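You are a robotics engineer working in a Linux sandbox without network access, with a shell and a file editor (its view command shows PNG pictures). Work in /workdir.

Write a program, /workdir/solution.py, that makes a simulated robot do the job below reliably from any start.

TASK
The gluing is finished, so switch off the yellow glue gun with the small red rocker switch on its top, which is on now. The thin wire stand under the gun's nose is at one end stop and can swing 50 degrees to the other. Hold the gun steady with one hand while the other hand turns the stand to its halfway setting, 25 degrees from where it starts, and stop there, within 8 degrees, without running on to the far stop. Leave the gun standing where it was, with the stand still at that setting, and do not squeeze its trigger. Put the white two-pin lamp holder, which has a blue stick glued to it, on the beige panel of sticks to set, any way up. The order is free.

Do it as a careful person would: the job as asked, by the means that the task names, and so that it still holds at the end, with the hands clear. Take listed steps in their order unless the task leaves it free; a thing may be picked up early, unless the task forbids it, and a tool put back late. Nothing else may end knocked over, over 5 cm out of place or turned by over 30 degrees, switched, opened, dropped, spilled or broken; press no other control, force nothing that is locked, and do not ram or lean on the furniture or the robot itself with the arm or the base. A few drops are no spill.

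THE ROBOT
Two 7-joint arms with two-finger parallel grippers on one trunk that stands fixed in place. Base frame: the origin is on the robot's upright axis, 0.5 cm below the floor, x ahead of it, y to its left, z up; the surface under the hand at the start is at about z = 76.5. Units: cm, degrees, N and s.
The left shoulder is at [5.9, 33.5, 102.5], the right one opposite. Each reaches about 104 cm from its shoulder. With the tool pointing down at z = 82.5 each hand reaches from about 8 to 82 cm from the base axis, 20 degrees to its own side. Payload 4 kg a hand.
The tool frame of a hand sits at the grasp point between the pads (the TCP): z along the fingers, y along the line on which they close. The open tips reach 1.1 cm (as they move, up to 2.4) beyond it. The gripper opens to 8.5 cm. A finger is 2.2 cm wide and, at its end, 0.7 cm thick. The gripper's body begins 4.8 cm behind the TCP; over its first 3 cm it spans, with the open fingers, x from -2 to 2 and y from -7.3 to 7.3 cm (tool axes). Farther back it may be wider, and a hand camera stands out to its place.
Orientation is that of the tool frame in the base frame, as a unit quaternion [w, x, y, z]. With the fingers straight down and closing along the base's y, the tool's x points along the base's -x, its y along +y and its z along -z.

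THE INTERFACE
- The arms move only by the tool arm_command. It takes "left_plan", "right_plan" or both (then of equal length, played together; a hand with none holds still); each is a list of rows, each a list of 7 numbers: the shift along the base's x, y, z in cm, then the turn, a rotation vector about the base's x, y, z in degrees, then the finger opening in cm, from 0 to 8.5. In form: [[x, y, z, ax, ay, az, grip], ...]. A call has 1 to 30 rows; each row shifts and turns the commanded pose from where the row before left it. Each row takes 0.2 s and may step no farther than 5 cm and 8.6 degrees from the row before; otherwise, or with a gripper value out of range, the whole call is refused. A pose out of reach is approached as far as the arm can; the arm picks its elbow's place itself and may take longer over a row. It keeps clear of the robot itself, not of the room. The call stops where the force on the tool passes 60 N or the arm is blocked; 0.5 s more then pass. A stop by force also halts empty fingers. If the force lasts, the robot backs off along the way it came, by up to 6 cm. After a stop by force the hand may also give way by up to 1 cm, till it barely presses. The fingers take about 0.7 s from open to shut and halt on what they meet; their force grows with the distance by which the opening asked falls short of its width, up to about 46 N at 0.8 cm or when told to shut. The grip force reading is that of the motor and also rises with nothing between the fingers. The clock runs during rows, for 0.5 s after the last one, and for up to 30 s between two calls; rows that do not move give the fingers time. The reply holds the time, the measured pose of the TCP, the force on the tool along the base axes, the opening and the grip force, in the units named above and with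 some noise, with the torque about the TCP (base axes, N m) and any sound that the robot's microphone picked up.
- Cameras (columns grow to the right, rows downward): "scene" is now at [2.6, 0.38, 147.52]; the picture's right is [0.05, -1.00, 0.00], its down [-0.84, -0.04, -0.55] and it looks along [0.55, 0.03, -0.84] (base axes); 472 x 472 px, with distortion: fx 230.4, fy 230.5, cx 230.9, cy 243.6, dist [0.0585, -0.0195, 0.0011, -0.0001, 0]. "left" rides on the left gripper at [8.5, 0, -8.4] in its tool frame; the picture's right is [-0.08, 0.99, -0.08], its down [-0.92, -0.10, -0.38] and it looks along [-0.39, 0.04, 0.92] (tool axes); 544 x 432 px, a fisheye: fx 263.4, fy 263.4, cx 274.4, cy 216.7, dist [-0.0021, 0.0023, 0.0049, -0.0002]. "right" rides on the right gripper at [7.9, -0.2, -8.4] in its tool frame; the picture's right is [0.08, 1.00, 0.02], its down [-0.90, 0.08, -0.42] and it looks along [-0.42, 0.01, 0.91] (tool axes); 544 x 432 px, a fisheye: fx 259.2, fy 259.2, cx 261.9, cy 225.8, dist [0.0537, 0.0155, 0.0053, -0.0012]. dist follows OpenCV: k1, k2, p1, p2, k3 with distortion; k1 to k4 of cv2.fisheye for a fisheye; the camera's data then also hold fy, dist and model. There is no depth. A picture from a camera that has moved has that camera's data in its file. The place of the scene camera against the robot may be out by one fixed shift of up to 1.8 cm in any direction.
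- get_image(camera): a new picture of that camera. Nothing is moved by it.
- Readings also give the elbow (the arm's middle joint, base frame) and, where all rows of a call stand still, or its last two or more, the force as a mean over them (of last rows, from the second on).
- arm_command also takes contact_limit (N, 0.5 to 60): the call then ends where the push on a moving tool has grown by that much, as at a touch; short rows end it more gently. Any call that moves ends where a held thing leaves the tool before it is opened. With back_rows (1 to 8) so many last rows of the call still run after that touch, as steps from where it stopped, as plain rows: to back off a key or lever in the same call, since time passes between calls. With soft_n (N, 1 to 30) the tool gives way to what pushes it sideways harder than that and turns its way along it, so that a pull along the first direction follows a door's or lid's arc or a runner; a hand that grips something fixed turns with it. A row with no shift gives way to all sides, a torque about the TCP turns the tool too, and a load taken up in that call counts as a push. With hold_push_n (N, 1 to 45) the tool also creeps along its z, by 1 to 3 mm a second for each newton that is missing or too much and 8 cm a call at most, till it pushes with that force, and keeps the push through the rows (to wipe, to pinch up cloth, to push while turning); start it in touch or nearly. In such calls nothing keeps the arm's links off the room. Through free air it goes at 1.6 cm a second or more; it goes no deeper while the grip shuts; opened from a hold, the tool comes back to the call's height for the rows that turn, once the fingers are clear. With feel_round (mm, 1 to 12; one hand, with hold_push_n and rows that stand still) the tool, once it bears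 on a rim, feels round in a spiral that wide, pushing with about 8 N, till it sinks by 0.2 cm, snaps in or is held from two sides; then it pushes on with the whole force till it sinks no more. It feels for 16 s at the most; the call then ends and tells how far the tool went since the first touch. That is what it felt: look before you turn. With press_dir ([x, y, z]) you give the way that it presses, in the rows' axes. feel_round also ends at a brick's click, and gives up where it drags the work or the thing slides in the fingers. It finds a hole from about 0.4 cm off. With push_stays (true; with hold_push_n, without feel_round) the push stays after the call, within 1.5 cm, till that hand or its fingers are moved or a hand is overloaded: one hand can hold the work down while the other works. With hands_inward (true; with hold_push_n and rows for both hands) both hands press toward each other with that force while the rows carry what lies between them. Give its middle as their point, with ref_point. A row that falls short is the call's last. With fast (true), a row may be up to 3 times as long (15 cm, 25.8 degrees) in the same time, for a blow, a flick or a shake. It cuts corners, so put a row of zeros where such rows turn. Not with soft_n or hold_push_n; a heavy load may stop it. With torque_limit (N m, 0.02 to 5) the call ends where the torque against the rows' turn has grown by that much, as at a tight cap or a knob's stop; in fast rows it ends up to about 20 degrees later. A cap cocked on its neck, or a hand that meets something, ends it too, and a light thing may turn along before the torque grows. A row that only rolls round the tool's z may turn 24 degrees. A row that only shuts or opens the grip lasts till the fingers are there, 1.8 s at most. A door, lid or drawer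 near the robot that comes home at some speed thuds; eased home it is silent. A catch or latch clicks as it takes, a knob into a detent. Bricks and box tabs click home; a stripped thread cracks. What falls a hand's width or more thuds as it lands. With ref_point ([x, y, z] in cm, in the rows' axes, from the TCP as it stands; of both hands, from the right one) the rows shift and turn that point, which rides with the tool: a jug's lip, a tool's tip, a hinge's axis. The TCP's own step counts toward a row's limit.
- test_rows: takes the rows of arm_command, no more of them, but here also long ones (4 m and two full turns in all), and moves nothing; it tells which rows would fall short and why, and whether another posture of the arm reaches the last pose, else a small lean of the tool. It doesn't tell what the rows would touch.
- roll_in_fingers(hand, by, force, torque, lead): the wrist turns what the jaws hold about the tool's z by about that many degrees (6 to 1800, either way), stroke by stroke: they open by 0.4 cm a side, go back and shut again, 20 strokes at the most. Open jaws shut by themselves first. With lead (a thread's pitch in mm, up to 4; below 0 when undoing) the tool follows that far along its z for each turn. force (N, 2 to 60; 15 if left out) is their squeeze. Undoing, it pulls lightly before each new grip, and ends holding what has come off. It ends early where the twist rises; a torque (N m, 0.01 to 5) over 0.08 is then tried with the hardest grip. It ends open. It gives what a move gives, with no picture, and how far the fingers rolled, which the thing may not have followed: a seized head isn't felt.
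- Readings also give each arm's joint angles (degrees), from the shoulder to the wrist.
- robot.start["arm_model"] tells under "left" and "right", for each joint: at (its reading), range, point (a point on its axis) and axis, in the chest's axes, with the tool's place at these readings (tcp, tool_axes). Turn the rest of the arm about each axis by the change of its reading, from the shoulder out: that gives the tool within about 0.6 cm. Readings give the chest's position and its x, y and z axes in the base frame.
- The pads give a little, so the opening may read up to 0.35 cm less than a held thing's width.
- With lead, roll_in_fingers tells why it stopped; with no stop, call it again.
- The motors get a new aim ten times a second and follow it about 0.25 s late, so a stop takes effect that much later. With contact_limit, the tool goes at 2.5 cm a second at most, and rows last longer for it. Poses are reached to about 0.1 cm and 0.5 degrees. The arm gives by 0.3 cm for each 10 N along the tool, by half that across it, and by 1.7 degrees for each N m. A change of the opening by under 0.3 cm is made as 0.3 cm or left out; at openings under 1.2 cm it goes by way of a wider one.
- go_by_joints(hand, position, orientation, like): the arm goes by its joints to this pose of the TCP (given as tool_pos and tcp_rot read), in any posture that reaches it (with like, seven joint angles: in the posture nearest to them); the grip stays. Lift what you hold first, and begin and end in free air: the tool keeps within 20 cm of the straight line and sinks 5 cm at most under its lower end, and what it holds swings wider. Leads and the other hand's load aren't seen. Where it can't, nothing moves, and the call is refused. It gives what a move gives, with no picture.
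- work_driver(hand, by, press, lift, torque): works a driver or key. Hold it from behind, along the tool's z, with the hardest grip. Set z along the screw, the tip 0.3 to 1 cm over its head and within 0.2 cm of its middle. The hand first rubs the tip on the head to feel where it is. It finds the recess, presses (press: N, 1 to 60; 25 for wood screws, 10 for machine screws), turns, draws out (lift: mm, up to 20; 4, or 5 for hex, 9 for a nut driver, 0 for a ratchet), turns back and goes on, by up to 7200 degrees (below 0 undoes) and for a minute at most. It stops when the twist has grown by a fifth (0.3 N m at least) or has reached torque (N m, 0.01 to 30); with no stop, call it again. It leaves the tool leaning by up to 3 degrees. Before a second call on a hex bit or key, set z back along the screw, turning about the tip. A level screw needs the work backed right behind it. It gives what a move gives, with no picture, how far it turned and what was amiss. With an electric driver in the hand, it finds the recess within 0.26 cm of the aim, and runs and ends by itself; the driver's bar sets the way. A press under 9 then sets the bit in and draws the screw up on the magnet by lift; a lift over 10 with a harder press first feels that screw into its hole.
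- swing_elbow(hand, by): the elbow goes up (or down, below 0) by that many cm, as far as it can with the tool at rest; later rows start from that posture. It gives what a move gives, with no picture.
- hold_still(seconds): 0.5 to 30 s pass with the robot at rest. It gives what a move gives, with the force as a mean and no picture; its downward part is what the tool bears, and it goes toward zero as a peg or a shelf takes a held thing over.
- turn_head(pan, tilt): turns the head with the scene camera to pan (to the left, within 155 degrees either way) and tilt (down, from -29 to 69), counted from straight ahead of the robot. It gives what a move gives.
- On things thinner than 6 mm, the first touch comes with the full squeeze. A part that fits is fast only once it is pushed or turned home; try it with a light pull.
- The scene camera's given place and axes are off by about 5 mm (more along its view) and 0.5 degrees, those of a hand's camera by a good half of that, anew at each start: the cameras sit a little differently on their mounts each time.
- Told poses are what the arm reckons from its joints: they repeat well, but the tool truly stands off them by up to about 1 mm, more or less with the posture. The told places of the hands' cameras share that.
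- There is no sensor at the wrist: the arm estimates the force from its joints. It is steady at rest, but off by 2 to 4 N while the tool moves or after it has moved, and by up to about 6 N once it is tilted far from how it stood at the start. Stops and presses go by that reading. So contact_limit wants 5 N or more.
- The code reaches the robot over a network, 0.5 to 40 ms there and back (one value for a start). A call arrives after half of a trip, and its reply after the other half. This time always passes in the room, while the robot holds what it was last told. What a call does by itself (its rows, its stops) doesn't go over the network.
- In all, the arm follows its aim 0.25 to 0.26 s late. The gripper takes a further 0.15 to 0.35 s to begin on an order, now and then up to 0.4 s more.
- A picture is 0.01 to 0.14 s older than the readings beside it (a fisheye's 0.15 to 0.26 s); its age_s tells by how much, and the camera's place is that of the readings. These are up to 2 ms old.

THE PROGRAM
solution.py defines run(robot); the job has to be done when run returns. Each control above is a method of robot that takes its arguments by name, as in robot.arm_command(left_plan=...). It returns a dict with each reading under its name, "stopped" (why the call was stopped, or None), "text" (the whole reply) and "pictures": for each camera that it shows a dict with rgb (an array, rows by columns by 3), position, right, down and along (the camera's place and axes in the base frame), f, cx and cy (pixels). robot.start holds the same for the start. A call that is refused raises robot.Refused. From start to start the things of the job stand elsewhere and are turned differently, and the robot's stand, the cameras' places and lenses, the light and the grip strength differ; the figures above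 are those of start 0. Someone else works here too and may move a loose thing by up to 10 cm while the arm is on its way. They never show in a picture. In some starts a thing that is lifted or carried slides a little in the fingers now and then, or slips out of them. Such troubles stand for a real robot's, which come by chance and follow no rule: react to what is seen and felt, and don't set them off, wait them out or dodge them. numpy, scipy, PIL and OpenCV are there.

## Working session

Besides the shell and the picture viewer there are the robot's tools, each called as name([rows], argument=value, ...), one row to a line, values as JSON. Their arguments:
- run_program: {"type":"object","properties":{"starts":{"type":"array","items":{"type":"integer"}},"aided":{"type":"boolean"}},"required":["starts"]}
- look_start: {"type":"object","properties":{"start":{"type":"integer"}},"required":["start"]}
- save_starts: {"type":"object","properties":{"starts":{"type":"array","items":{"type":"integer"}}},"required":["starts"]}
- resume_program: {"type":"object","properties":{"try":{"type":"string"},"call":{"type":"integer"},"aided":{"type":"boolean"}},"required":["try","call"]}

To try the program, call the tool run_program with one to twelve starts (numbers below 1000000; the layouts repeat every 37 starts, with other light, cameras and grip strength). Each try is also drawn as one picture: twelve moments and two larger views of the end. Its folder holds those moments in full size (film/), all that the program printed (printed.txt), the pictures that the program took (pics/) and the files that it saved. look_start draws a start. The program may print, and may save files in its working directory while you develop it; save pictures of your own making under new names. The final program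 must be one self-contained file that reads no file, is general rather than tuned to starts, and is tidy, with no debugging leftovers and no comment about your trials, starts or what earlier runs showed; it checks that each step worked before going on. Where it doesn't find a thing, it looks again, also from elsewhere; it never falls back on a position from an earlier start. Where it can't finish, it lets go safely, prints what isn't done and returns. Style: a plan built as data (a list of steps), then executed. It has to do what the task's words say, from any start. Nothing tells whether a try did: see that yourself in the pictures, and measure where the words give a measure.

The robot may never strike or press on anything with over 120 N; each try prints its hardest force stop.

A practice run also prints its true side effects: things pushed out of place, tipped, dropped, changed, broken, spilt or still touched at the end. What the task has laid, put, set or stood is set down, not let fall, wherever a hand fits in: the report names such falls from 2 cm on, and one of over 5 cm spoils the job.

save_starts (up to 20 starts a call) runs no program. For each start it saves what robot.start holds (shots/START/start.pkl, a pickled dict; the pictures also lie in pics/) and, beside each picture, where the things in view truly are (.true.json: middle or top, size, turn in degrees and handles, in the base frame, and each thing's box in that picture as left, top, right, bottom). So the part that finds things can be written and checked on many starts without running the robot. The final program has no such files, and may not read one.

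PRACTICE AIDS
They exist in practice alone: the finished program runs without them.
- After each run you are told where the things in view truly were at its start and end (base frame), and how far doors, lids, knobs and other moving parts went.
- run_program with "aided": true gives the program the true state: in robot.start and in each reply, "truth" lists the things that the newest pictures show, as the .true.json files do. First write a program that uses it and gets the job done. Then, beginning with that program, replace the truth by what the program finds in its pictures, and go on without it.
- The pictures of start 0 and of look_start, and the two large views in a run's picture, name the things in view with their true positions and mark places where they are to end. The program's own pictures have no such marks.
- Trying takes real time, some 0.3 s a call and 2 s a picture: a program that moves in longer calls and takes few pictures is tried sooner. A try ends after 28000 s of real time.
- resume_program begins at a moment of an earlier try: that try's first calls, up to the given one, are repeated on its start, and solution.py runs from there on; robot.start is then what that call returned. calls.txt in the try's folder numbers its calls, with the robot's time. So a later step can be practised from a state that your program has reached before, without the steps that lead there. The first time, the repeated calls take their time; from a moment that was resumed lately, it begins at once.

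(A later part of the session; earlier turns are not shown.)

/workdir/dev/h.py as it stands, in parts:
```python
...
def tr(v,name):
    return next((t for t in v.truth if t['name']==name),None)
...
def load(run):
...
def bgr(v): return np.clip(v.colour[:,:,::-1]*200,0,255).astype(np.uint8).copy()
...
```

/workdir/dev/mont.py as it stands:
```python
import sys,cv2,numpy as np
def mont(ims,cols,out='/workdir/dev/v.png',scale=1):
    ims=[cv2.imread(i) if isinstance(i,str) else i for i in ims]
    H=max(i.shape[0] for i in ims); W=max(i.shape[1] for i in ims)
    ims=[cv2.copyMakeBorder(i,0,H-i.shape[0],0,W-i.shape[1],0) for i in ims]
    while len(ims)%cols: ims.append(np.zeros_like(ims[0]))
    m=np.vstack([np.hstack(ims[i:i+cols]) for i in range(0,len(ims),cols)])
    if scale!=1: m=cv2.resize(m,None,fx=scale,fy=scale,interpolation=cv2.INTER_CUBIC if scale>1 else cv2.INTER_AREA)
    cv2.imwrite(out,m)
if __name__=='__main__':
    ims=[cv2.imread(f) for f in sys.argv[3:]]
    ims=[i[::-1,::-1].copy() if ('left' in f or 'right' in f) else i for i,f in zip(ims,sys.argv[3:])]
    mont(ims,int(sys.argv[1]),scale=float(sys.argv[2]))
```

```bash
cd /workdir/dev; cat src/10_geometry.py src/20_shapes.py src/30_pictures.py
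```

```text
"""Switch off a glue gun, set its wire stand halfway, and put a lamp holder on a panel of sticks.

The right hand holds the gun by its handle while the left presses the rocker and turns the stand.
Everything is found with the hand cameras. Units: cm, degrees, N.
"""
import heapq
from dataclasses import dataclass
from functools import cached_property
from itertools import dropwhile, product
from typing import Callable

import cv2
import numpy as np
from scipy import ndimage
from scipy.optimize import least_squares
from scipy.spatial.distance import cdist
from scipy.spatial.transform import Rotation

HANDS = ("left", "right")


class Trouble(Exception):
    """A step cannot go on as it is."""


# ---------------------------------------------------------------------------------------- geometry

X, Y, Z = np.eye(3)


def unit(vector):
    vector = np.asarray(vector, float)
    return vector / np.linalg.norm(vector, axis=-1, keepdims=True)


def length(vector):
    return np.linalg.norm(vector, axis=-1)


def turn(degrees):
    """The rotation matrix of a rotation vector in degrees."""
    return Rotation.from_rotvec(np.radians(degrees)).as_matrix()


def turn_between(start, end):
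    """The rotation vector, in degrees, that leads from one set of axes to another."""
    return np.degrees(Rotation.from_matrix(end @ start.T).as_rotvec())


def axes_along(z, x_hint):
    z = unit(z)
    x = unit(x_hint - z * np.dot(x_hint, z))
    return np.column_stack([x, np.cross(z, x), z])


def slanted(heading, tilt):
    """The downward direction, tilted toward a heading."""
    return turn(Z * heading) @ turn(-Y * tilt) @ -Z


def lattice(*ranges):
    return np.stack(np.meshgrid(*ranges, indexing="ij"), -1)


def slopes(function, nudges):
    """The derivatives of a function, by steps of the given sizes."""
    def derivatives(values):
        here = function(values)
        return np.column_stack([(function(values + nudge) - here) / nudge.sum() for nudge in np.diag(nudges)])
    return derivatives


class Pose:
    def __init__(self, place=(0, 0, 0), axes=np.eye(3)):
        self.place = np.array(place, float)
        self.axes = np.array(axes, float)

    def __call__(self, points):
        return np.asarray(points, float) @ self.axes.T + self.place

    def __matmul__(self, other):
        return Pose(self(other.place), self.axes @ other.axes)

    def inverse(self):
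        return Pose(-self.place @ self.axes, self.axes.T)

    def shifted(self, shift):
        return Pose(self.place + shift, self.axes)

    def backed(self, distance):
        return self.shifted(-distance * self.axes[:, 2])

    def turned(self, degrees, about):
        return Pose(about + turn(degrees) @ (self.place - about), turn(degrees) @ self.axes)

    def toward(self, other, share):
        return Pose(self.place + share * (other.place - self.place),
                    turn(share * turn_between(self.axes, other.axes)) @ self.axes)

    def gap(self, other):
        """Distance and angle to another pose."""
        return length(other.place - self.place), length(turn_between(self.axes, other.axes))

    def carry(self, balls):
        """Balls (rows of x, y, z, radius) moved from this frame to the outer one."""
        balls = np.asarray(balls, float)
        return np.column_stack([self(balls[:, :3]), balls[:, 3]])


# ------------------------------------------------------------------------------------------ shapes
# A ball is (x, y, z, radius). A part is the convex hull of some balls.

NO_BALLS = np.zeros((0, 4))


def string_of_balls(start, end, count):
    return np.linspace(start, end, count)


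def mirrored(balls, axis=1):
    balls = np.array(balls, float)
    return np.vstack([balls, balls * np.where(np.arange(4) == axis, -1, 1)])


def gaps(places, radii, balls):
    """How far balls at some places are from the nearest of other balls."""
    apart = cdist(places.reshape(-1, 3), balls[:, :3]) - balls[:, 3]
    return apart.min(1, initial=99).reshape(places.shape[:-1]) - radii


def miss_distance(parts, eyes, rays):
    """By how far each ray misses the nearest part; below zero where it passes through."""
    first = unit(np.cross(rays, [0.8, 0.59, 0.1]))
    across = np.stack([first, np.cross(rays, first)], 1)
    angles = np.linspace(0, 2 * np.pi, 24, endpoint=False)
    misses = []
    for balls in parts:
        flat = across @ (eyes[..., None] - balls[:, :3].T)
        tried = np.tile(angles, (len(rays), 1))
        for span in (0.2, 0.05, 0.012, 0):
            clear = (np.stack([np.cos(tried), np.sin(tried)], -1) @ flat - balls[:, 3]).min(2)
            tried = np.take_along_axis(tried, clear.argmax(1)[:, None], 1) + np.linspace(-span, span, 7)
        misses.append(clear.max(1))
    return np.min(misses, axis=0)


# The gripper, in the tool's frame. The pads' outline: start, end, outward direction, number of points.
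PAD_OUTLINE = [((-1.11, 0, -2.4), (-1.11, 0, -0.6), -X, 10),
               ((-0.6, 0, 1.09), (0.6, 0, 1.09), Z, 10),
               ((0.95, 0.12, 0.93), (0.95, 0.55, 0.93), X + Z, 8),
               ((1.1, 0.635, 0.1), (1.1, 0.635, 0.6), Y, 5)]
PAD_THICKNESS = 0.635
FULLY_OPEN = 8.5
WRIST_TO_TCP = 30.95
WRIST_REACH = (28, 72.7)
SHOULDERS = {"left": np.array([5.9, 33.5, 102.5]), "right": np.array([5.6, -33.4, 102.5])}


def tip_reach(opening):
    """How far the fingertips reach beyond the TCP."""
    return np.sqrt(5.75 ** 2 - (opening / 2 - 0.55) ** 2) - 3.3


def gripper_balls(opening):
    side, tip = opening / 2, tip_reach(opening)
    swing = np.radians(46) * (1 - opening / FULLY_OPEN)
    knuckle = (0.3, 3.06 + 3.15 * np.cos(swing) + 0.41 * np.sin(swing),
               -8.35 + 3.15 * np.sin(swing) - 0.41 * np.cos(swing), 0.8)
    pad = string_of_balls((0.7, side + 0.32, tip - 0.4, 0.45), (0.6, side + 0.45, tip - 3.4, 0.65), 5)
    back = string_of_balls((0, side + 0.6, tip - 1.2, 0.55), (0.3, side + 2.55, tip - 5.1, 0.75), 5)
    outer_link = string_of_balls(back[-1], knuckle, 5)
    inner_link = string_of_balls((1.1, side + 0.77, tip - 4.45, 0.85), (1.1, 1.32, -7.75, 0.9), 5)
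    palm = [(0.9, 0.7, -6.4, 1.5), (1.3, 2, -8.8, 2.3)]
    return mirrored(mirrored(np.vstack([pad, back, outer_link, inner_link, palm]), 0))


def hand_balls(opening):
    wrist = string_of_balls((0, 0, -11, 4), (0, 0, -WRIST_TO_TCP, 4.7), 8)
    camera = string_of_balls((4.5, 0, -12, 2.2), (8.2, 0, -8.6, 2.6), 3)
    return np.vstack([gripper_balls(opening), wrist, camera, mirrored([(5, 2.3, -17, 2.5)])])


def swept(balls, route):
    """The places of balls all along a route of poses: places by balls by 3."""
    places = [route[0](balls[:, :3])[None]]
    for start, end in zip(route, route[1:]):
        distance, angle = start.gap(end)
        shares = np.linspace(0, 1, 2 + int(distance / 1.5 + angle / 8))[1:, None]
        turned = balls[:, :3] @ start.axes.T @ turn(-shares * turn_between(start.axes, end.axes))
        places.append(turned + (start.place + shares * (end.place - start.place))[:, None])
    return np.concatenate(places)


# ---------------------------------------------------------------------------------------- pictures

def ramp(value, low, high):
    return np.clip((value - low) / (high - low), 0, 1)


def disc(radius):
    return cv2.getStructuringElement(cv2.MORPH_ELLIPSE, (2 * radius + 1,) * 2)


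def sample(layer, pixels, outside=0.0):
    return ndimage.map_coordinates(layer, [pixels[..., 1], pixels[..., 0]], order=1, cval=outside)


class View:
    """A picture of a hand's fisheye camera, with how the hands stood at that time."""

    def __init__(self, picture, hand, tool, opening, other_hand):
        self.rgb = np.asarray(picture["rgb"], np.float32)
        self.place = np.array(picture["position"], float)
        self.axes = np.column_stack([picture[name] for name in ("right", "down", "along")])
        self.told_mount = tool.inverse() @ Pose(self.place, self.axes)
        self.focus = np.array([picture["f"], picture["fy"]])
        self.middle = np.array([picture["cx"], picture["cy"]])
        self.lens = np.r_[np.asarray(picture["dist"])[::-1], 1]
        self.hand = hand
        self.tool = tool
        self.opening = opening
        self.other_hand = other_hand

    def correct(self, fault):
        """Takes in how the camera truly sits against its told place, as a pose in the tool's frame."""
        camera = self.tool @ fault @ self.told_mount
        self.place, self.axes = camera.place, camera.axes
        return self

    def project(self, points):
        local = (np.asarray(points) - self.place) @ self.axes
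        aside = np.maximum(length(local[..., :2]), 1e-9)
        angle = np.minimum(np.arctan2(aside, local[..., 2]), 1.5)
        spread = angle * np.polyval(self.lens, angle ** 2) / aside
        return local[..., :2] * spread[..., None] * self.focus + self.middle

    def rays(self, pixels):
        flat = (np.asarray(pixels, float) - self.middle) / self.focus
        angle = bent = np.maximum(length(flat), 1e-9)[..., None]
        for _ in range(10):
            angle = bent / np.polyval(self.lens, angle ** 2)
        return np.concatenate([flat / bent * np.sin(angle), np.cos(angle)], -1) @ self.axes.T

    def on_level(self, pixels, height):
        rays = self.rays(pixels)
        return self.place + rays * ((height - self.place[2]) / rays[..., 2:])

    @cached_property
    def colour(self):
        """The picture scaled so that the bare table is (1, 1, 1)."""
        smooth = cv2.GaussianBlur(self.rgb, (0, 0), 0.7)
        pixels = smooth[::4, ::4].reshape(-1, 3)
        pale = pixels[(pixels.min(1) > 0.7 * pixels.max(1)) & (pixels.max(1) < 248)]
        low, high = np.percentile(pale.sum(1), [55, 90])
        colour = smooth / np.median(pale[(pale.sum(1) >= low) & (pale.sum(1) <= high)], axis=0)
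        glare = smooth.min(2) > 240
        colour[glare] = colour[glare].mean(1, keepdims=True)
        return colour

    @cached_property
    def brightness(self):
        return self.colour.mean(2)

    def ratio(self, upper, lower):
        return (self.colour[..., "rgb".index(upper)] + 0.02) / (self.colour[..., "rgb".index(lower)] + 0.02)

    @cached_property
    def yellow(self):
        return np.minimum(ramp(self.ratio("b", "g"), 0.8, 0.44), ramp(self.ratio("g", "r"), 0.38, 0.66))

    @cached_property
    def red(self):
        return np.minimum(ramp(self.ratio("g", "r"), 0.7, 0.42), ramp(self.ratio("b", "r"), 0.85, 0.55))

    def darkness(self, radius):
        """How much darker narrow things are than what is round them."""
        green = self.colour[..., 1] + 0.01
        return 1 - green / cv2.morphologyEx(green, cv2.MORPH_CLOSE, disc(radius))

    @cached_property
    def blue(self):
        hue = cv2.dilate(ramp(cv2.blur(self.ratio("b", "g"), (3, 3)), 1.25, 1.55), disc(2))
        return np.minimum(hue, ramp(self.darkness(13), 0.15, 0.75))

    @cached_property
    def brown(self):
        return np.minimum(ramp(self.ratio("b", "r"), 0.94, 0.76), ramp(self.ratio("b", "g"), 0.4, 0.55))

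    @cached_property
    def brass(self):
        return np.minimum(ramp(self.ratio("b", "r"), 0.97, 0.85), ramp(self.darkness(5), 0.1, 0.35))

    @cached_property
    def beige(self):
        return np.minimum(self.brown, ramp(self.colour[..., 1], 0.35, 0.55))

    @cached_property
    def white(self):
        return np.minimum(ramp(self.brightness, 0.25, 0.45), ramp(self.colour.min(2) / (self.colour.max(2) + 0.01), 0.7, 0.82))

    @cached_property
    def wire(self):
        """Thin lines of any colour."""
        ground = cv2.medianBlur(self.rgb.astype(np.uint8), 15).astype(np.float32)
        contrast = length(cv2.GaussianBlur(self.rgb, (0, 0), 0.7) - ground) / (length(ground) + 20)
        return cv2.GaussianBlur(ramp(contrast, 0.04, 0.2), (0, 0), 1.2)

    def hidden_by(self, balls):
        mask = np.zeros(self.rgb.shape[:2], np.uint8)
        balls = balls[unit(balls[:, :3] - self.place) @ self.axes[:, 2] > 0.2]
        for pixel, ball in zip(self.project(balls[:, :3]), balls):
            radius = self.focus[0] * np.arcsin(min(1, 1.15 * ball[3] / length(ball[:3] - self.place)))
            cv2.circle(mask, tuple(int(value) for value in pixel), int(radius), 1, -1)
        return mask

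    @cached_property
    def usable(self):
        """Where the picture shows the room, not the hands or the rim of the lens."""
        hands = self.hidden_by(np.vstack([self.tool.carry(gripper_balls(self.opening)), self.other_hand]))
        hands |= cv2.dilate(hands, disc(14)) & (self.colour.max(2) < 0.3) & (self.ratio("b", "g") < 1.25)
        rim = cv2.morphologyEx((self.rgb.max(2) < 12).astype(np.uint8), cv2.MORPH_OPEN, disc(4))
        return 1 - (cv2.dilate(hands, disc(3)) | cv2.dilate(rim, disc(8))).astype(np.float32)

    def outline(self, name):
        """The places, between pixels, where a colour layer crosses one half."""
        layer, found = getattr(self, name), []
        for step in ((1, 0), (0, 1)):
            here, beyond = layer[:-1, :-1], layer[step[1]:, step[0]:][:len(layer) - 1, :layer.shape[1] - 1]
            crossing = (here > 0.5) != (beyond > 0.5)
            share = (0.5 - here[crossing]) / (beyond[crossing] - here[crossing])
            found.append(np.argwhere(crossing)[:, ::-1] + np.outer(share, step))
        found = np.vstack(found)
        return found[sample(self.usable, found) > 0.99]


def camera_offset(views):
    """Where the camera truly sits against its told place, from the outline of the open pads."""
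    view = views[0].correct(Pose())
    points, along, outward = [], [], []
    for side, (start, end, out, count) in product((-1, 1), PAD_OUTLINE):
        mirror = np.array([1, side, 1])
        points += list((np.linspace(start, end, count) + Y * view.opening / 2) * mirror)
        along += [np.subtract(end, start) * mirror] * count
        outward += [out * mirror] * count
    points = np.array(points)

    def pixels(offset):
        return view.project(view.tool(points - offset))

    normals = unit((pixels(-0.01 * np.array(along)) - pixels(0))[:, ::-1] * [-1, 1])
    normals *= np.sign(np.sum((pixels(-0.01 * np.array(outward)) - pixels(0)) * normals, 1))[:, None]
    grey = np.median([each.brightness for each in views], axis=0) + 0.03
    offsets = lattice(*[np.arange(-1.1, 1.11, 0.1)] * 3).reshape(-1, 1, 3)
    tried = pixels(offsets)
    contrast = sample(grey, tried + 2 * normals, 1) / sample(grey, tried - 2 * normals, 1)
    best = np.clip(np.log(contrast), 0, 1).mean(1).argmax()
    across = np.linspace(-3.95, 3.95, 80)
    profiles = sample(grey, tried[best][:, None] + across[:, None] * normals[:, None], 1)
    dark, light = profiles[:, :8].mean(1, keepdims=True), profiles[:, -8:].mean(1, keepdims=True)
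    sharp = (light > 1.6 * dark)[:, 0]
    if sharp.mean() < 0.5:
        raise Trouble("the fingers do not stand out in the pictures")
    edges = tried[best] + normals * (4 - 8 * ramp(profiles, dark, light + 1e-6).mean(1, keepdims=True))

    def misfit(offset):
        return np.r_[np.sum((pixels(offset) - edges) * normals, 1)[sharp] / 0.4, offset / 0.25]

    return least_squares(misfit, offsets[best, 0], loss="soft_l1").x
```

```bash
cd /workdir/dev; cat src/40_table.py src/50_things.py src/55_stand.py; cat rec.py; cat h.py
```

```text
# -------------------------------------------------------------------- the table and what stands on it

WORK_AREA = ((18, 100), (-52, 52))
TALLEST = 24


def floor_plan(area, step, height):
    return lattice(np.arange(*area[0], step), np.arange(*area[1], step), [height])[:, :, 0]


def laid_flat(view, points):
    """The view's colours at a sheet of points; not a number where it does not show them."""
    pixels = view.project(points).astype(np.float32)
    colours = cv2.remap(view.colour, pixels, None, cv2.INTER_LINEAR)
    colours[cv2.remap(view.usable, pixels, None, cv2.INTER_LINEAR) < 0.99] = np.nan
    return np.ma.masked_invalid(colours)


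def rough_table_height(views):
    """The height at which the flat things on the table fall together in all views."""
    def disagreement(height):
        points = floor_plan(((35, 90), (-40, 40)), 0.4, height)
        sheets = np.ma.stack([laid_flat(view, points)[..., 0] for view in views])
        return abs(sheets - sheets.mean(0)).mean()

    return min(np.arange(73.5, 79.6, 0.5), key=disagreement)


def calibrate(views):
    """The table's height and the fault of each camera's mount. The views are corrected by it."""
    offsets = {hand: Pose(camera_offset([view for view in views if view.hand == hand])) for hand in HANDS}

    def correct_all(values):
        faults = {hand: Pose(axes=turn(angles)) @ offsets[hand] for hand, angles in zip(HANDS, (values[:3], values[3:6]))}
        for view in views:
            view.correct(faults[view.hand])
        return faults

    correct_all(np.zeros(7))
    points = floor_plan(((30, 100), (-55, 55)), 0.25, rough_table_height(views))
    sheets = np.ma.stack([laid_flat(view, points)[..., 0] for view in views])
    usual = np.ma.median(sheets, axis=0).filled(1)
    agreeing = ndimage.uniform_filter(abs(sheets - usual).filled(1), (0, 13, 13)) < 0.15
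    edges = ndimage.maximum_filter(ndimage.gaussian_gradient_magnitude(usual, 1) > 0.1, 9) & (agreeing.sum(0) >= 4)
    points, agreeing = points[edges], agreeing[:, edges]
    layers = [cv2.GaussianBlur(view.colour[..., 0], (0, 0), 1) for view in views]

    def misfit(values):
        correct_all(values)
        seen = np.array([sample(layer, view.project(points + Z * values[6])) for view, layer in zip(views, layers)])
        return np.r_[(seen - np.average(seen, 0, agreeing))[agreeing], 0.1 * values]

    values = least_squares(misfit, np.zeros(7), slopes(misfit, [0.03] * 7), loss="cauchy", f_scale=0.1, max_nfev=15).x
    return points[0, 2] + values[6], correct_all(values)


def hidden_table(views, points):
    """For each view, where on the table it shows something else than the other views do."""
    sheets = np.ma.stack([laid_flat(view, points) for view in views])
    usual = np.ma.median(sheets, axis=0).filled(1).astype(np.float32)
    usual[((sheets.min(3) > 0.75).sum(0) >= 2).filled(False) & (usual.min(2) < 0.5)] = 0.9
    lowest, highest = cv2.erode(usual, disc(2)), cv2.dilate(usual, disc(2))
    for sheet in sheets:
        known = ~sheet.mask[..., 0] & (sheets[..., 0].count(0) >= 3)
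        sheet = np.where(known[..., None], sheet.data, usual)
        light = np.clip(128 * (sheet + 0.05) / (usual + 0.05), 1, 255).astype(np.uint8)
        sheet = sheet * 128 / cv2.medianBlur(light, 71)
        deep_shade = (sheet.max(2) < 0.22) & (sheet.max(2) > 2 * sheet.min(2))
        odd = ((np.maximum(lowest - sheet, sheet - highest).max(2) > 0.06) | deep_shade).astype(np.uint8)
        yield cv2.dilate(cv2.morphologyEx(odd, cv2.MORPH_CLOSE, disc(5)), disc(1)) * known, known


def obstacle_heights(views, table):
    """How high things stand over each square centimetre of the work area."""
    step = 0.33
    sheet = floor_plan(((26, 125), (-80, 80)), step, table)
    room = np.stack([floor_plan(WORK_AREA, 1, table + height) for height in range(1, TALLEST + 1)])
    blocked, seen = np.zeros((2, *room.shape[:-1]))
    for view, (hidden, known) in zip(views, hidden_table(views, sheet)):
        behind = view.place + (room - view.place) * (table - view.place[2]) / (room[..., 2:] - view.place[2])
        cells = ((behind - sheet[0, 0]) / step)[..., 1::-1]
        blocked += sample(hidden.astype(np.float32), cells)
        seen += sample(known.astype(np.float32), cells)
    votes = blocked / (seen + 0.5) - 0.6
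    return np.concatenate([np.zeros_like(votes[:1]), votes.cumsum(0)]).argmax(0)


def distance_to_obstacles(heights):
    """For each cubic centimetre over the work area, how far the nearest thing is that does not lie flat."""
    standing = np.where(heights > 2, heights, -1)
    return ndimage.distance_transform_edt(np.arange(TALLEST + 12) > standing[..., None])


# ------------------------------------------------------------------------------------ finding things

@dataclass(eq=False)
class Thing:
    name: str
    outlines: dict      # colour layer -> the parts that show in it
    marks: list         # (colour layer, weight, points); a weight below zero marks where the colour is not
    rests: list         # its poses on a table at height zero, but for the heading
    bulk: np.ndarray    # balls that fill it, for keeping clear


def resting(balls, up):
    axes = axes_along(up, X).T
    return Pose(Z * np.max(balls[:, 3] - balls[:, :3] @ axes[2]), axes)


# The gun's frame: the origin is the stand's pivot, x runs toward the handle and z is up.
PIVOT_HEIGHT = 4.05
ROCKER = Pose((5.7, 0, 8.17), turn(-Y * 30))
GUN_BARREL = mirrored([(-2.8, 0.05, 1.11, 1.09), (-1.54, 0.11, 2.37, 1.23), (-0.04, 0.68, 0.58, 0.71),
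                       (1.55, 0.13, 4.35, 1.35), (3.16, 0, 2.41, 1.29), (5.27, 0.06, 6.32, 1.39),
                       (9.78, 0.68, 9.02, 0.68), (10.79, 0.95, 7.28, 0.45)])
GUN_HANDLE = mirrored([(6.27, 0.1, 6.47, 1.08), (9.25, 0.84, 5.46, 0.46), (15.25, 0, -3.61, 0.73),
                       (16.36, 0.07, -1.98, 1.31)])
GUN_NOZZLE = np.array([(-3.7, 0, 0.35, 0.78), (-4.7, 0, -0.22, 0.4)])
GUN_ROCKER = ROCKER.carry(mirrored([(-0.68, 0.33, 0.2, 0.18), (0.62, 0.33, 0.15, 0.18)]))
GUN = Thing(
    "glue gun",
    {"yellow": [GUN_BARREL, GUN_HANDLE], "red": [GUN_NOZZLE, GUN_ROCKER]},
    [("yellow", 0.5, np.linspace((-2, 0, 1.5), (10, 0, 8), 7)),
     ("yellow", 0.3, np.linspace((10.5, 0, 3.5), (15.5, 0, -2.5), 4)),
     ("red", 0.2, np.array([(-4.4, 0, 0), (5.6, 0, 8.35)]))],
    [Pose(Z * PIVOT_HEIGHT)],
    np.vstack([string_of_balls(*each) for each in (
        ((-5.2, 0, -0.6, 0.4), (-2.5, 0, 1.2, 1.3), 4), ((-1.5, 0, 2.3, 1.3), (9.5, 0, 8.3, 1.5), 10),
        ((0, 0, 1.2, 1.5), (10, 0, 7.2, 1.5), 9), ((9.5, 0, 4.5, 1.7), (16, 0, -2.5, 1.7), 8),
        ((11, 0, 8.8, 0.6), (14.5, 0, 10.7, 0.6), 5), ((6, 0, 2.3, 1), (9.2, 0, -1.1, 0.8), 4))]))

# The holder's frame: the origin is the middle of its base, x runs along the stick and z along the pins.
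HOLDER_BODY = np.array([(*turn(Z * angle) @ (radius, 0, height), 0.3) for angle in range(0, 360, 30)
                        for radius, height in ((1.35, 0.3), (1.35, 1.9), (1.1, 3.5))])
HOLDER_STICK = np.array([(x, 2.1 + side * y, 2.8, 0.1) for side in (-1, 1)
                         for x, y in ((5.5, 0.5), (-3.9, 0.5), (-4.2, 0.4), (-4.38, 0.15))])
HOLDER_PINS = [string_of_balls((0.8 * side, -0.2 * side, 4.1, 0.22), (0.8 * side, -0.2 * side, 5.28, 0.22), 2)
               for side in (-1, 1)]
HOLDER_BALLS = np.vstack([HOLDER_BODY, HOLDER_STICK, *HOLDER_PINS])
STICK_BULK = np.vstack([string_of_balls((-4.3, y, 2.8, 0.3), (5.4, y, 2.8, 0.3), 14) for y in (1.8, 2.4)])
HOLDER = Thing(
    "lamp holder",
    {"blue": [HOLDER_STICK], "brass": HOLDER_PINS},
    [("blue", 0.45, np.array([(x, 2.1, 2.8) for x in (-4.1, -3.1, -2.1, 2.2, 3.2, 4.2, 5.2)])),
     ("brass", 0.25, np.array([(0.8, -0.2, 4.7), (-0.8, 0.2, 4.7)])),
     ("white", 0.3, np.array([(1, 0, 0.8), (-1, 0, 0.8), (0, -1, 0.8), (0, -1, 2.8)])),
     ("blue", -0.15, np.array([(-5.2, 2.1, 2.8), (6.3, 2.1, 2.8)])),
     ("brass", -0.25, np.array([(2.2, -0.5, 4.7), (-2.2, 0.5, 4.7), (0, -1.6, 4.7)]))],
    [resting(HOLDER_BALLS, up) for up in ((0, 0, 1), (-0.51, 0.85, -0.07), (0.65, 0.75, -0.07),
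                                          (0, -0.93, 0.36), (0, -0.72, -0.69))],
    np.vstack([HOLDER_BODY, *HOLDER_PINS, STICK_BULK]))

# The panel's frame: the origin is the middle of its top.
PANEL_THICKNESS = 0.4
PANEL = Thing(
    "panel of sticks",
    {"beige": [mirrored(mirrored([(5, 5, -0.1, 0.1)]), 0)]},
    [("beige", 1, lattice((-3.8, 0, 3.8), (-3.8, 0, 3.8), (0,)).reshape(-1, 3)),
     ("beige", -1, np.array([turn(Z * angle) @ (7, aside, 0) for angle in range(0, 360, 90) for aside in (-3, 3)]))],
    [Pose(Z * PANEL_THICKNESS)],
    NO_BALLS)


def evidence(views, layer, points):
    """How much of a colour the views show at some points."""
    total, count = 0, 0.05
    for view in views:
        pixels = view.project(points)
        seen = sample(view.usable, pixels)
        total = total + seen * sample(cv2.dilate(getattr(view, layer), disc(2)), pixels)
        count = count + seen
    return total / np.maximum(count, min(len(views), 2))


def likely_poses(thing, views, area, table):
    """Tries every place and heading in an area, and gives the best two for each way of resting."""
    step, margin = 0.5, 36
    wider = [(low - margin * step, high + margin * step) for low, high in area]
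    places = floor_plan(wider, step, table)
    inner = places[margin:-margin, margin:-margin]
    sheets = {}

    def score(pose):
        total = np.zeros(inner.shape[:2])
        for layer, weight, points in thing.marks:
            for i, j, level in np.round(pose(points) / step).astype(int):
                if (layer, level) not in sheets:
                    sheets[layer, level] = evidence(views, layer, places + Z * level * step)
                total += weight / len(points) * sheets[layer, level][margin + i:i - margin, margin + j:j - margin]
        return total

    for rest in thing.rests:
        poses = [Pose(axes=turn(Z * heading)) @ rest for heading in range(0, 360, 6)]
        scores = np.array([score(pose) for pose in poses])
        for _ in range(2):
            k, i, j = np.unravel_index(scores.argmax(), scores.shape)
            yield poses[k].shifted(inner[i, j])
            scores[np.arange(k - 8, k + 9) % len(poses), max(i - 6, 0):i + 7, max(j - 6, 0):j + 7] = -1


def fit(thing, views, guess, slack=(0.5, 0.5, 0.5, 4, 4, 4)):
    """Moves a pose till the thing's outline lies on that in the views. Slack: how far it is likely to be off."""
    sights = {}
    for layer in thing.outlines:
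        found = [np.hstack(np.broadcast_arrays(view.place, view.rays(view.outline(layer)))) for view in views]
        sights[layer] = np.vstack(found)

    def posed(change):
        return guess @ Pose(change[:3] @ guess.axes, turn(change[3:] @ guess.axes))

    def misses(change, layer, lines):
        back = posed(change).inverse()
        return miss_distance(thing.outlines[layer], back(lines[:, :3]), lines[:, 3:] @ back.axes.T)

    def misfit(change):
        return np.concatenate([misses(change, *each) for each in near.items()] + [np.tile(0.05 * change / slack, 9)])

    change = np.zeros(6)
    for gate in (1.2, 0.5, 0.3):
        sights = {layer: lines[abs(misses(change, layer, lines)) < 2.5] for layer, lines in sights.items()}
        near = {layer: lines[abs(misses(change, layer, lines)) < gate] for layer, lines in sights.items()}
        near = {layer: lines[::1 + len(lines) // 300] for layer, lines in near.items()}
        change = least_squares(misfit, change, slopes(misfit, [0.02] * 3 + [0.2] * 3),
                               loss="cauchy", f_scale=gate / 3, x_scale=slack, max_nfev=10).x
    return posed(change)


def likeness(thing, views, pose):
    """How well the views bear a pose out, up to 1."""
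    return sum(weight * evidence(views, layer, pose(points)).mean() for layer, weight, points in thing.marks)


def sightings(thing, views, area, table):
    """Where a thing may be in an area: (likeness, pose), the likeliest first."""
    poses = [fit(thing, views, guess, (1, 1, 0.15, 2, 2, 10)) for guess in likely_poses(thing, views, area, table)]
    return sorted(((likeness(thing, views, pose), pose) for pose in poses), key=lambda each: -each[0])


def stand_wire(angle):
    """Points along the stand's leg on the robot's side and along its foot bar, in the gun's frame."""
    foot = (-0.3, -3.45, -3.95)
    return np.vstack([np.linspace((0, -1.8, 0), foot, 40), np.linspace(foot, (-0.3, 0, -3.95), 35)]) @ turn(Y * angle)


def stand_angle(view, gun):
    """The stand's angle from its upright stop, or None if the view does not show the wire."""
    angles = np.arange(-12, 60, 0.25)
    points = np.array([stand_wire(angle)[10::2] for angle in angles])
    eye = gun.inverse()(view.place)
    free = miss_distance([GUN_BARREL], eye, unit(points.reshape(-1, 3) - eye)).reshape(len(angles), -1) > 0.25
    pixels = view.project(gun(points))
    seen = free * sample(view.usable, pixels)
    scores = ndimage.gaussian_filter1d((seen * sample(view.wire, pixels)).sum(1) / (seen.sum(1) + 2), 2)
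    return angles[scores.argmax()] if scores.max() > 0.25 else None




# ---- DEV RECORDER
import pickle as _pk
_SH=[]
np.set_printoptions(precision=2,suppress=True,linewidth=170)
def _look(self,hand):
    self.reading=self.robot.hold_still(seconds=0.5)
    r=self.robot.get_image(camera=hand); T=self.tool(hand)
    r['pose']=(T.place,T.axes); r['w']=self.width(hand); r['other']=self.other_hand(hand); _SH.append(r)
    v=View(r['pictures'][hand],hand,T,r['w'],r['other']).correct(self.faults[hand]); v.truth=r.get('truth',[]); v.n=len(_SH)-1
    return v
Arms.look=_look
def _tr(name):
    return next((t for r in _SH[::-1] for t in r.get('truth',[]) if t['name']==name),None)
import time as _time
_LOG=open('log.txt','w')
def _log(*a): print(*a,file=_LOG,flush=True)
def _wrap(step):
    f=step.action
    def g(b):
        t=_time.process_time(); _log('==',step.name,'t',b.arms.reading['t'],'shot',len(_SH),'call',_N[0])
        try: f(b)
        except Exception as e: _log('!!',repr(e)); raise
        finally: _log('   cpu %.1f'%(_time.process_time()-t),'w',b.arms.width('left'),b.arms.width('right'))
        if f.__name__=='look_over_table': np.save('heights%d.npy'%len(_SH),b.heights); _log('   table',b.table)
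    step.action=g
for _s in PLAN: _wrap(_s)
_sight=sightings
def sightings(thing,views,area,table):
    r=_sight(thing,views,area,table); _log('   sight',thing.name,np.array([s for s,p in r[:4]]),r[0][1].place,'up',r[0][1].axes[2]); return r
_sa=stand_angle
def stand_angle(v,g):
    a=_sa(v,g); t=_tr('wire stand'); _log('   stand',a,t and (t['now'],t['pivot'],t['axis']),g.place,-g.axes[:,1]); return a
_gl=rocker_glow
def rocker_glow(v,g):
    a=_gl(v,g); _log('   glow',a); return a
_cf=Bench.confirm
def _confirm(s,thing,view): _log('   confirm',likeness(thing,[view],s.poses[thing])); _cf(s,thing,view)
Bench.confirm=_confirm
_ch=Bench.choose
def _choose(s,hand,options,opening,load=NO_BALLS):
    import sys
    options=list(options); r=_ch(s,hand,options,opening,load); who=sys._getframe(1).f_code.co_name
    d=next(d for d,q in options if q is r); c=s.crowding(hand,r,opening,load).max(); z=r[-1].axes[:,2]
    if who not in('travel','look_at') or c>.1: _log('   choose',who,'dislike %.2f crowd %.2f'%(d,c),r[-1].place,'hd %.0f tilt %.0f'%(np.degrees(np.arctan2(z[1],z[0])),np.degrees(np.arccos(-z[2]))),'top %.1f'%(max(p.place[2] for p in r)-s.table))
    return r
Bench.choose=_choose
_N=[0]
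class _Spy:
    def __init__(s,r): s._r=r; s.start=r.start; s.Refused=r.Refused
    def __getattr__(s,n):
        def f(**k):
            r=getattr(s._r,n)(**k); _N[0]+=1
            heard=[l for l in r['text'].split('\n') if 'heard' in l]
            if r.get('stopped') or heard or 'fall short' in r['text']: _log('   call',_N[0],n,r.get('stopped'),heard,r['text'][:110] if n=='test_rows' else (r.get('left_contact_force'),r.get('right_contact_force')))
            return r
        return f
_run=run
def run(robot):
    try: _run(_Spy(robot))
    finally: _pk.dump(_SH,open('shots.pkl','wb'))
"""dev harness: loads src/*.py into this namespace, plus saved runs"""
import glob,pickle,sys,time
for _f in sorted(glob.glob('/workdir/dev/src/*.py')): exec(compile(open(_f).read(),_f,'exec'))
from mont import mont
np.set_printoptions(precision=2,suppress=True,linewidth=170)
def tr(v,name):
    return next((t for t in v.truth if t['name']==name),None)
def tr_any(V,name):
    return next((t for v in V for t in v.truth if t['name']==name),None)
class VL(list): pass
def load(run):
    n=9 if run<'010' else 8
    import os
    S=pickle.load(open(f'/workdir/runs/{run}/shots.pkl','rb')); V=VL()
    for r in S:
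        if not r.get('pose'): continue
        (h,pic),=r['pictures'].items(); v=View(pic,h,Pose(*r['pose']),r.get('w',0),r.get('other',np.zeros((0,4)))); v.truth=r.get('truth',[]); V.append(v)
    if run in('006_start2','008_start2'): run='007_start2'
    c=f'/workdir/dev/cal_{run}.pkl'
    if not os.path.exists(c):
        t,F=calibrate(V[:n]); pickle.dump((t,{h:(f.place,f.axes) for h,f in F.items()}),open(c,'wb'))
    V.table,F=pickle.load(open(c,'rb')); V.faults={h:Pose(*f) for h,f in F.items()}
    for v in V: v.correct(V.faults[v.hand])
    return V
def err(P,T,pt=(0,0,0)): return np.r_[T.inverse()(P(pt))-pt,turn_between(T.axes,P.axes)@T.axes]
def true_gun(v):
    V=v if isinstance(v,list) else [v]
    g=tr_any(V,'glue gun'); st=tr_any(V,'wire stand'); sw=tr_any(V,'glue gun switch')
    y=-unit(st['axis']); x=unit(np.cross(y,Z)); G=np.column_stack([x,y,np.cross(x,y)])@turn(Y*(30-g['tilt']))
    O=[np.array(st['pivot']),g['centre']-G@[6.45,0,-.2]]+([sw['pivot']-G@[5.7,0,8.17]] if sw else [])
    return Pose(np.mean(O,0),G)
OLD=[r.split('/')[-1] for r in sorted(glob.glob('/workdir/runs/00[79]_*'))]; RUNS=['010_start%d'%s for s in(2,3,13,16,21,26,35)]
def bgr(v): return np.clip(v.colour[:,:,::-1]*200,0,255).astype(np.uint8).copy()
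def true_holder(V):
    l=tr_any(V,'lamp holder'); p=np.array(l['centre'])-turn(Z*(l['yaw']-180))@[0,.5,0]; p[2]=l['centre'][2]-2.75
    return Pose(p,turn(Z*(l['yaw']-166.2)))
def ortho(v,pose,xr,yr,res,layer=None):
    g=lattice(np.arange(yr[1],yr[0],-1/res),np.arange(xr[0],xr[1],1/res),[0])[:,:,0][...,[1,0,2]]
    uv=v.project(pose(g)).astype(np.float32)
    return cv2.remap(bgr(v) if layer is None else layer,uv[...,0],uv[...,1],cv2.INTER_CUBIC)
def overlay(v,thing,pose,half=13,size=400,mid=(0,0,0)):
    p=pose(mid); c=v.project(p); s=260*half/length(v.place-p); k=size/2/s
    M=np.array([[k,0,size/2-c[0]*k],[0,k,size/2-c[1]*k]])
    im=cv2.warpAffine(bgr(v),M,(size,size),flags=cv2.INTER_CUBIC)
    g=(lattice(np.arange(0,size,2),np.arange(0,size,2))[...,::-1].reshape(-1,2)+.5-M[:,2])/k
    B=pose.inverse()
    for l,parts in thing.outlines.items():
        m=cv2.resize(miss_distance(parts,B(v.place),v.rays(g)@B.axes.T).reshape(size//2,-1),(size,size))
        cv2.drawContours(im,cv2.findContours((m<0).astype(np.uint8),1,1)[0],-1,(0,255,0),1)
    return im
```

```bash
cd /workdir; sed -n 300,390p runs/012_start7/calls.txt | cut -c1-260
```

```text
300 364.6 s test_rows
301 364.7 s test_rows
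302 366.7 s arm_command
303 367.8 s hold_still
304 367.8 s get_image
305 369.4 s test_rows
306 371.1 s arm_command
307 371.1 s test_rows
308 373.6 s arm_command
309 374.7 s hold_still
310 374.7 s get_image
311 379.4 s arm_command
312 380.4 s hold_still
313 380.5 s get_image
314 382.0 s arm_command
315 383.4 s arm_command
316 385.3 s arm_command
317 385.3 s test_rows
318 385.3 s test_rows
319 386.6 s arm_command
320 387.6 s hold_still
321 387.7 s get_image
322 387.7 s test_rows
323 387.7 s test_rows
324 390.0 s arm_command
325 391.0 s hold_still
326 391.0 s get_image
327 391.1 s test_rows
328 391.1 s test_rows
329 392.3 s arm_command
330 393.4 s hold_still
331 393.4 s get_image
332 395.0 s test_rows
333 395.0 s test_rows
334 396.9 s arm_command
335 397.9 s hold_still
336 397.9 s get_image
337 400.1 s arm_command
338 402.8 s arm_command
339 404.1 s arm_command
340 405.1 s hold_still
341 405.1 s get_image
342 406.6 s arm_command
343 409.7 s arm_command
344 410.9 s arm_command
345 411.9 s hold_still
346 411.9 s get_image
347 413.4 s arm_command
348 417.4 s arm_command
349 419.2 s arm_command
350 420.2 s hold_still
351 420.3 s get_image
352 422.4 s arm_command
353 422.5 s test_rows
354 422.5 s test_rows
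355 424.4 s arm_command
356 425.4 s hold_still
357 425.4 s get_image
358 429.8 s arm_command
359 430.9 s hold_still
360 430.9 s get_image
361 433.8 s arm_command
362 434.9 s arm_command
363 435.9 s hold_still
364 435.9 s get_image
365 440.2 s arm_command
366 441.3 s arm_command
367 442.3 s hold_still
368 442.3 s get_image
369 446.2 s arm_command
370 447.4 s arm_command
371 448.4 s hold_still
372 448.4 s get_image
373 452.2 s arm_command
374 454.1 s arm_command
375 455.1 s hold_still
376 455.1 s get_image
377 459.6 s arm_command
378 461.4 s arm_command
379 462.4 s hold_still
380 462.5 s get_image
381 464.9 s arm_command
382 466.5 s arm_command
383 467.8 s arm_command
384 469.3 s arm_command
385 471.2 s arm_command
386 471.2 s test_rows
387 471.3 s test_rows
388 473.0 s arm_command
389 474.0 s hold_still
390 474.0 s get_image
```

```bash
cd /workdir/dev; cat mont.py; cat t14.py; cat > t15.py <<'E'
from h import *
V=load('012_start7')
mont([cv2.resize(bgr(V[i]),None,fx=.85,fy=.85) for i in (12,74,75,76,77,78,79,81,83)],3)
for i in (74,75,76,77,78): print(i,tr(V[i],'glue gun switch'))
E
python t15.py
```

```text
import sys,cv2,numpy as np
def mont(ims,cols,out='/workdir/dev/v.png',scale=1):
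    ims=[cv2.imread(i) if isinstance(i,str) else i for i in ims]
    H=max(i.shape[0] for i in ims); W=max(i.shape[1] for i in ims)
    ims=[cv2.copyMakeBorder(i,0,H-i.shape[0],0,W-i.shape[1],0) for i in ims]
    while len(ims)%cols: ims.append(np.zeros_like(ims[0]))
    m=np.vstack([np.hstack(ims[i:i+cols]) for i in range(0,len(ims),cols)])
    if scale!=1: m=cv2.resize(m,None,fx=scale,fy=scale,interpolation=cv2.INTER_CUBIC if scale>1 else cv2.INTER_AREA)
    cv2.imwrite(out,m)
if __name__=='__main__':
    ims=[cv2.imread(f) for f in sys.argv[3:]]
    ims=[i[::-1,::-1].copy() if ('left' in f or 'right' in f) else i for i,f in zip(ims,sys.argv[3:])]
    mont(ims,int(sys.argv[1]),scale=float(sys.argv[2]))
from h import *
ims=[]
def show(v,G,a):
    p=G((.5,-2.5,-2.5)); c=v.project(p); s=260*3.5/length(v.place-p); k=130/s
    M=np.array([[k,0,130-c[0]*k],[0,k,130-c[1]*k]])
    im=bgr(v).astype(float)*1.6; im[v.usable<.5]+=[0,30,0]
    im=cv2.warpAffine(im.clip(0,255).astype(np.uint8),M,(260,260),flags=cv2.INTER_CUBIC)
    if a is not None:
        for q in v.project(G(stand_wire(a)[::6])): cv2.circle(im,tuple((M@[*q,1]).astype(int)),1,(0,0,255),-1)
    return im
if __name__=='__main__':
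  V=load('008_start2')
  for v in V:
    T=true_gun(v); G=fit(GUN,[V[0],v],T); a=stand_angle(v,G)
    print(tr(v,'wire stand')['now'],a,stand_angle(v,T),err(G,T)); ims.append(show(v,G,a))
  for r in RUNS:
    V=load(r); G=fit(GUN,V[8:12],true_gun(V)); A=[stand_angle(v,G) for v in V[8:12]]; print(A); ims.append(show(V[11],G,A[-1]))
  mont(ims,7)
74 None
75 None
76 None
77 None
78 {'name': 'glue gun switch', 'centre': [83.7, -12.8, 88.8], 'moves': 'turns', 'axis': [0.97, -0.24, -0.03], 'pivot': [83.7, -12.8, 88.7], 'now': 10.0, 'shut_open': [-10.0, 10.0]}
```

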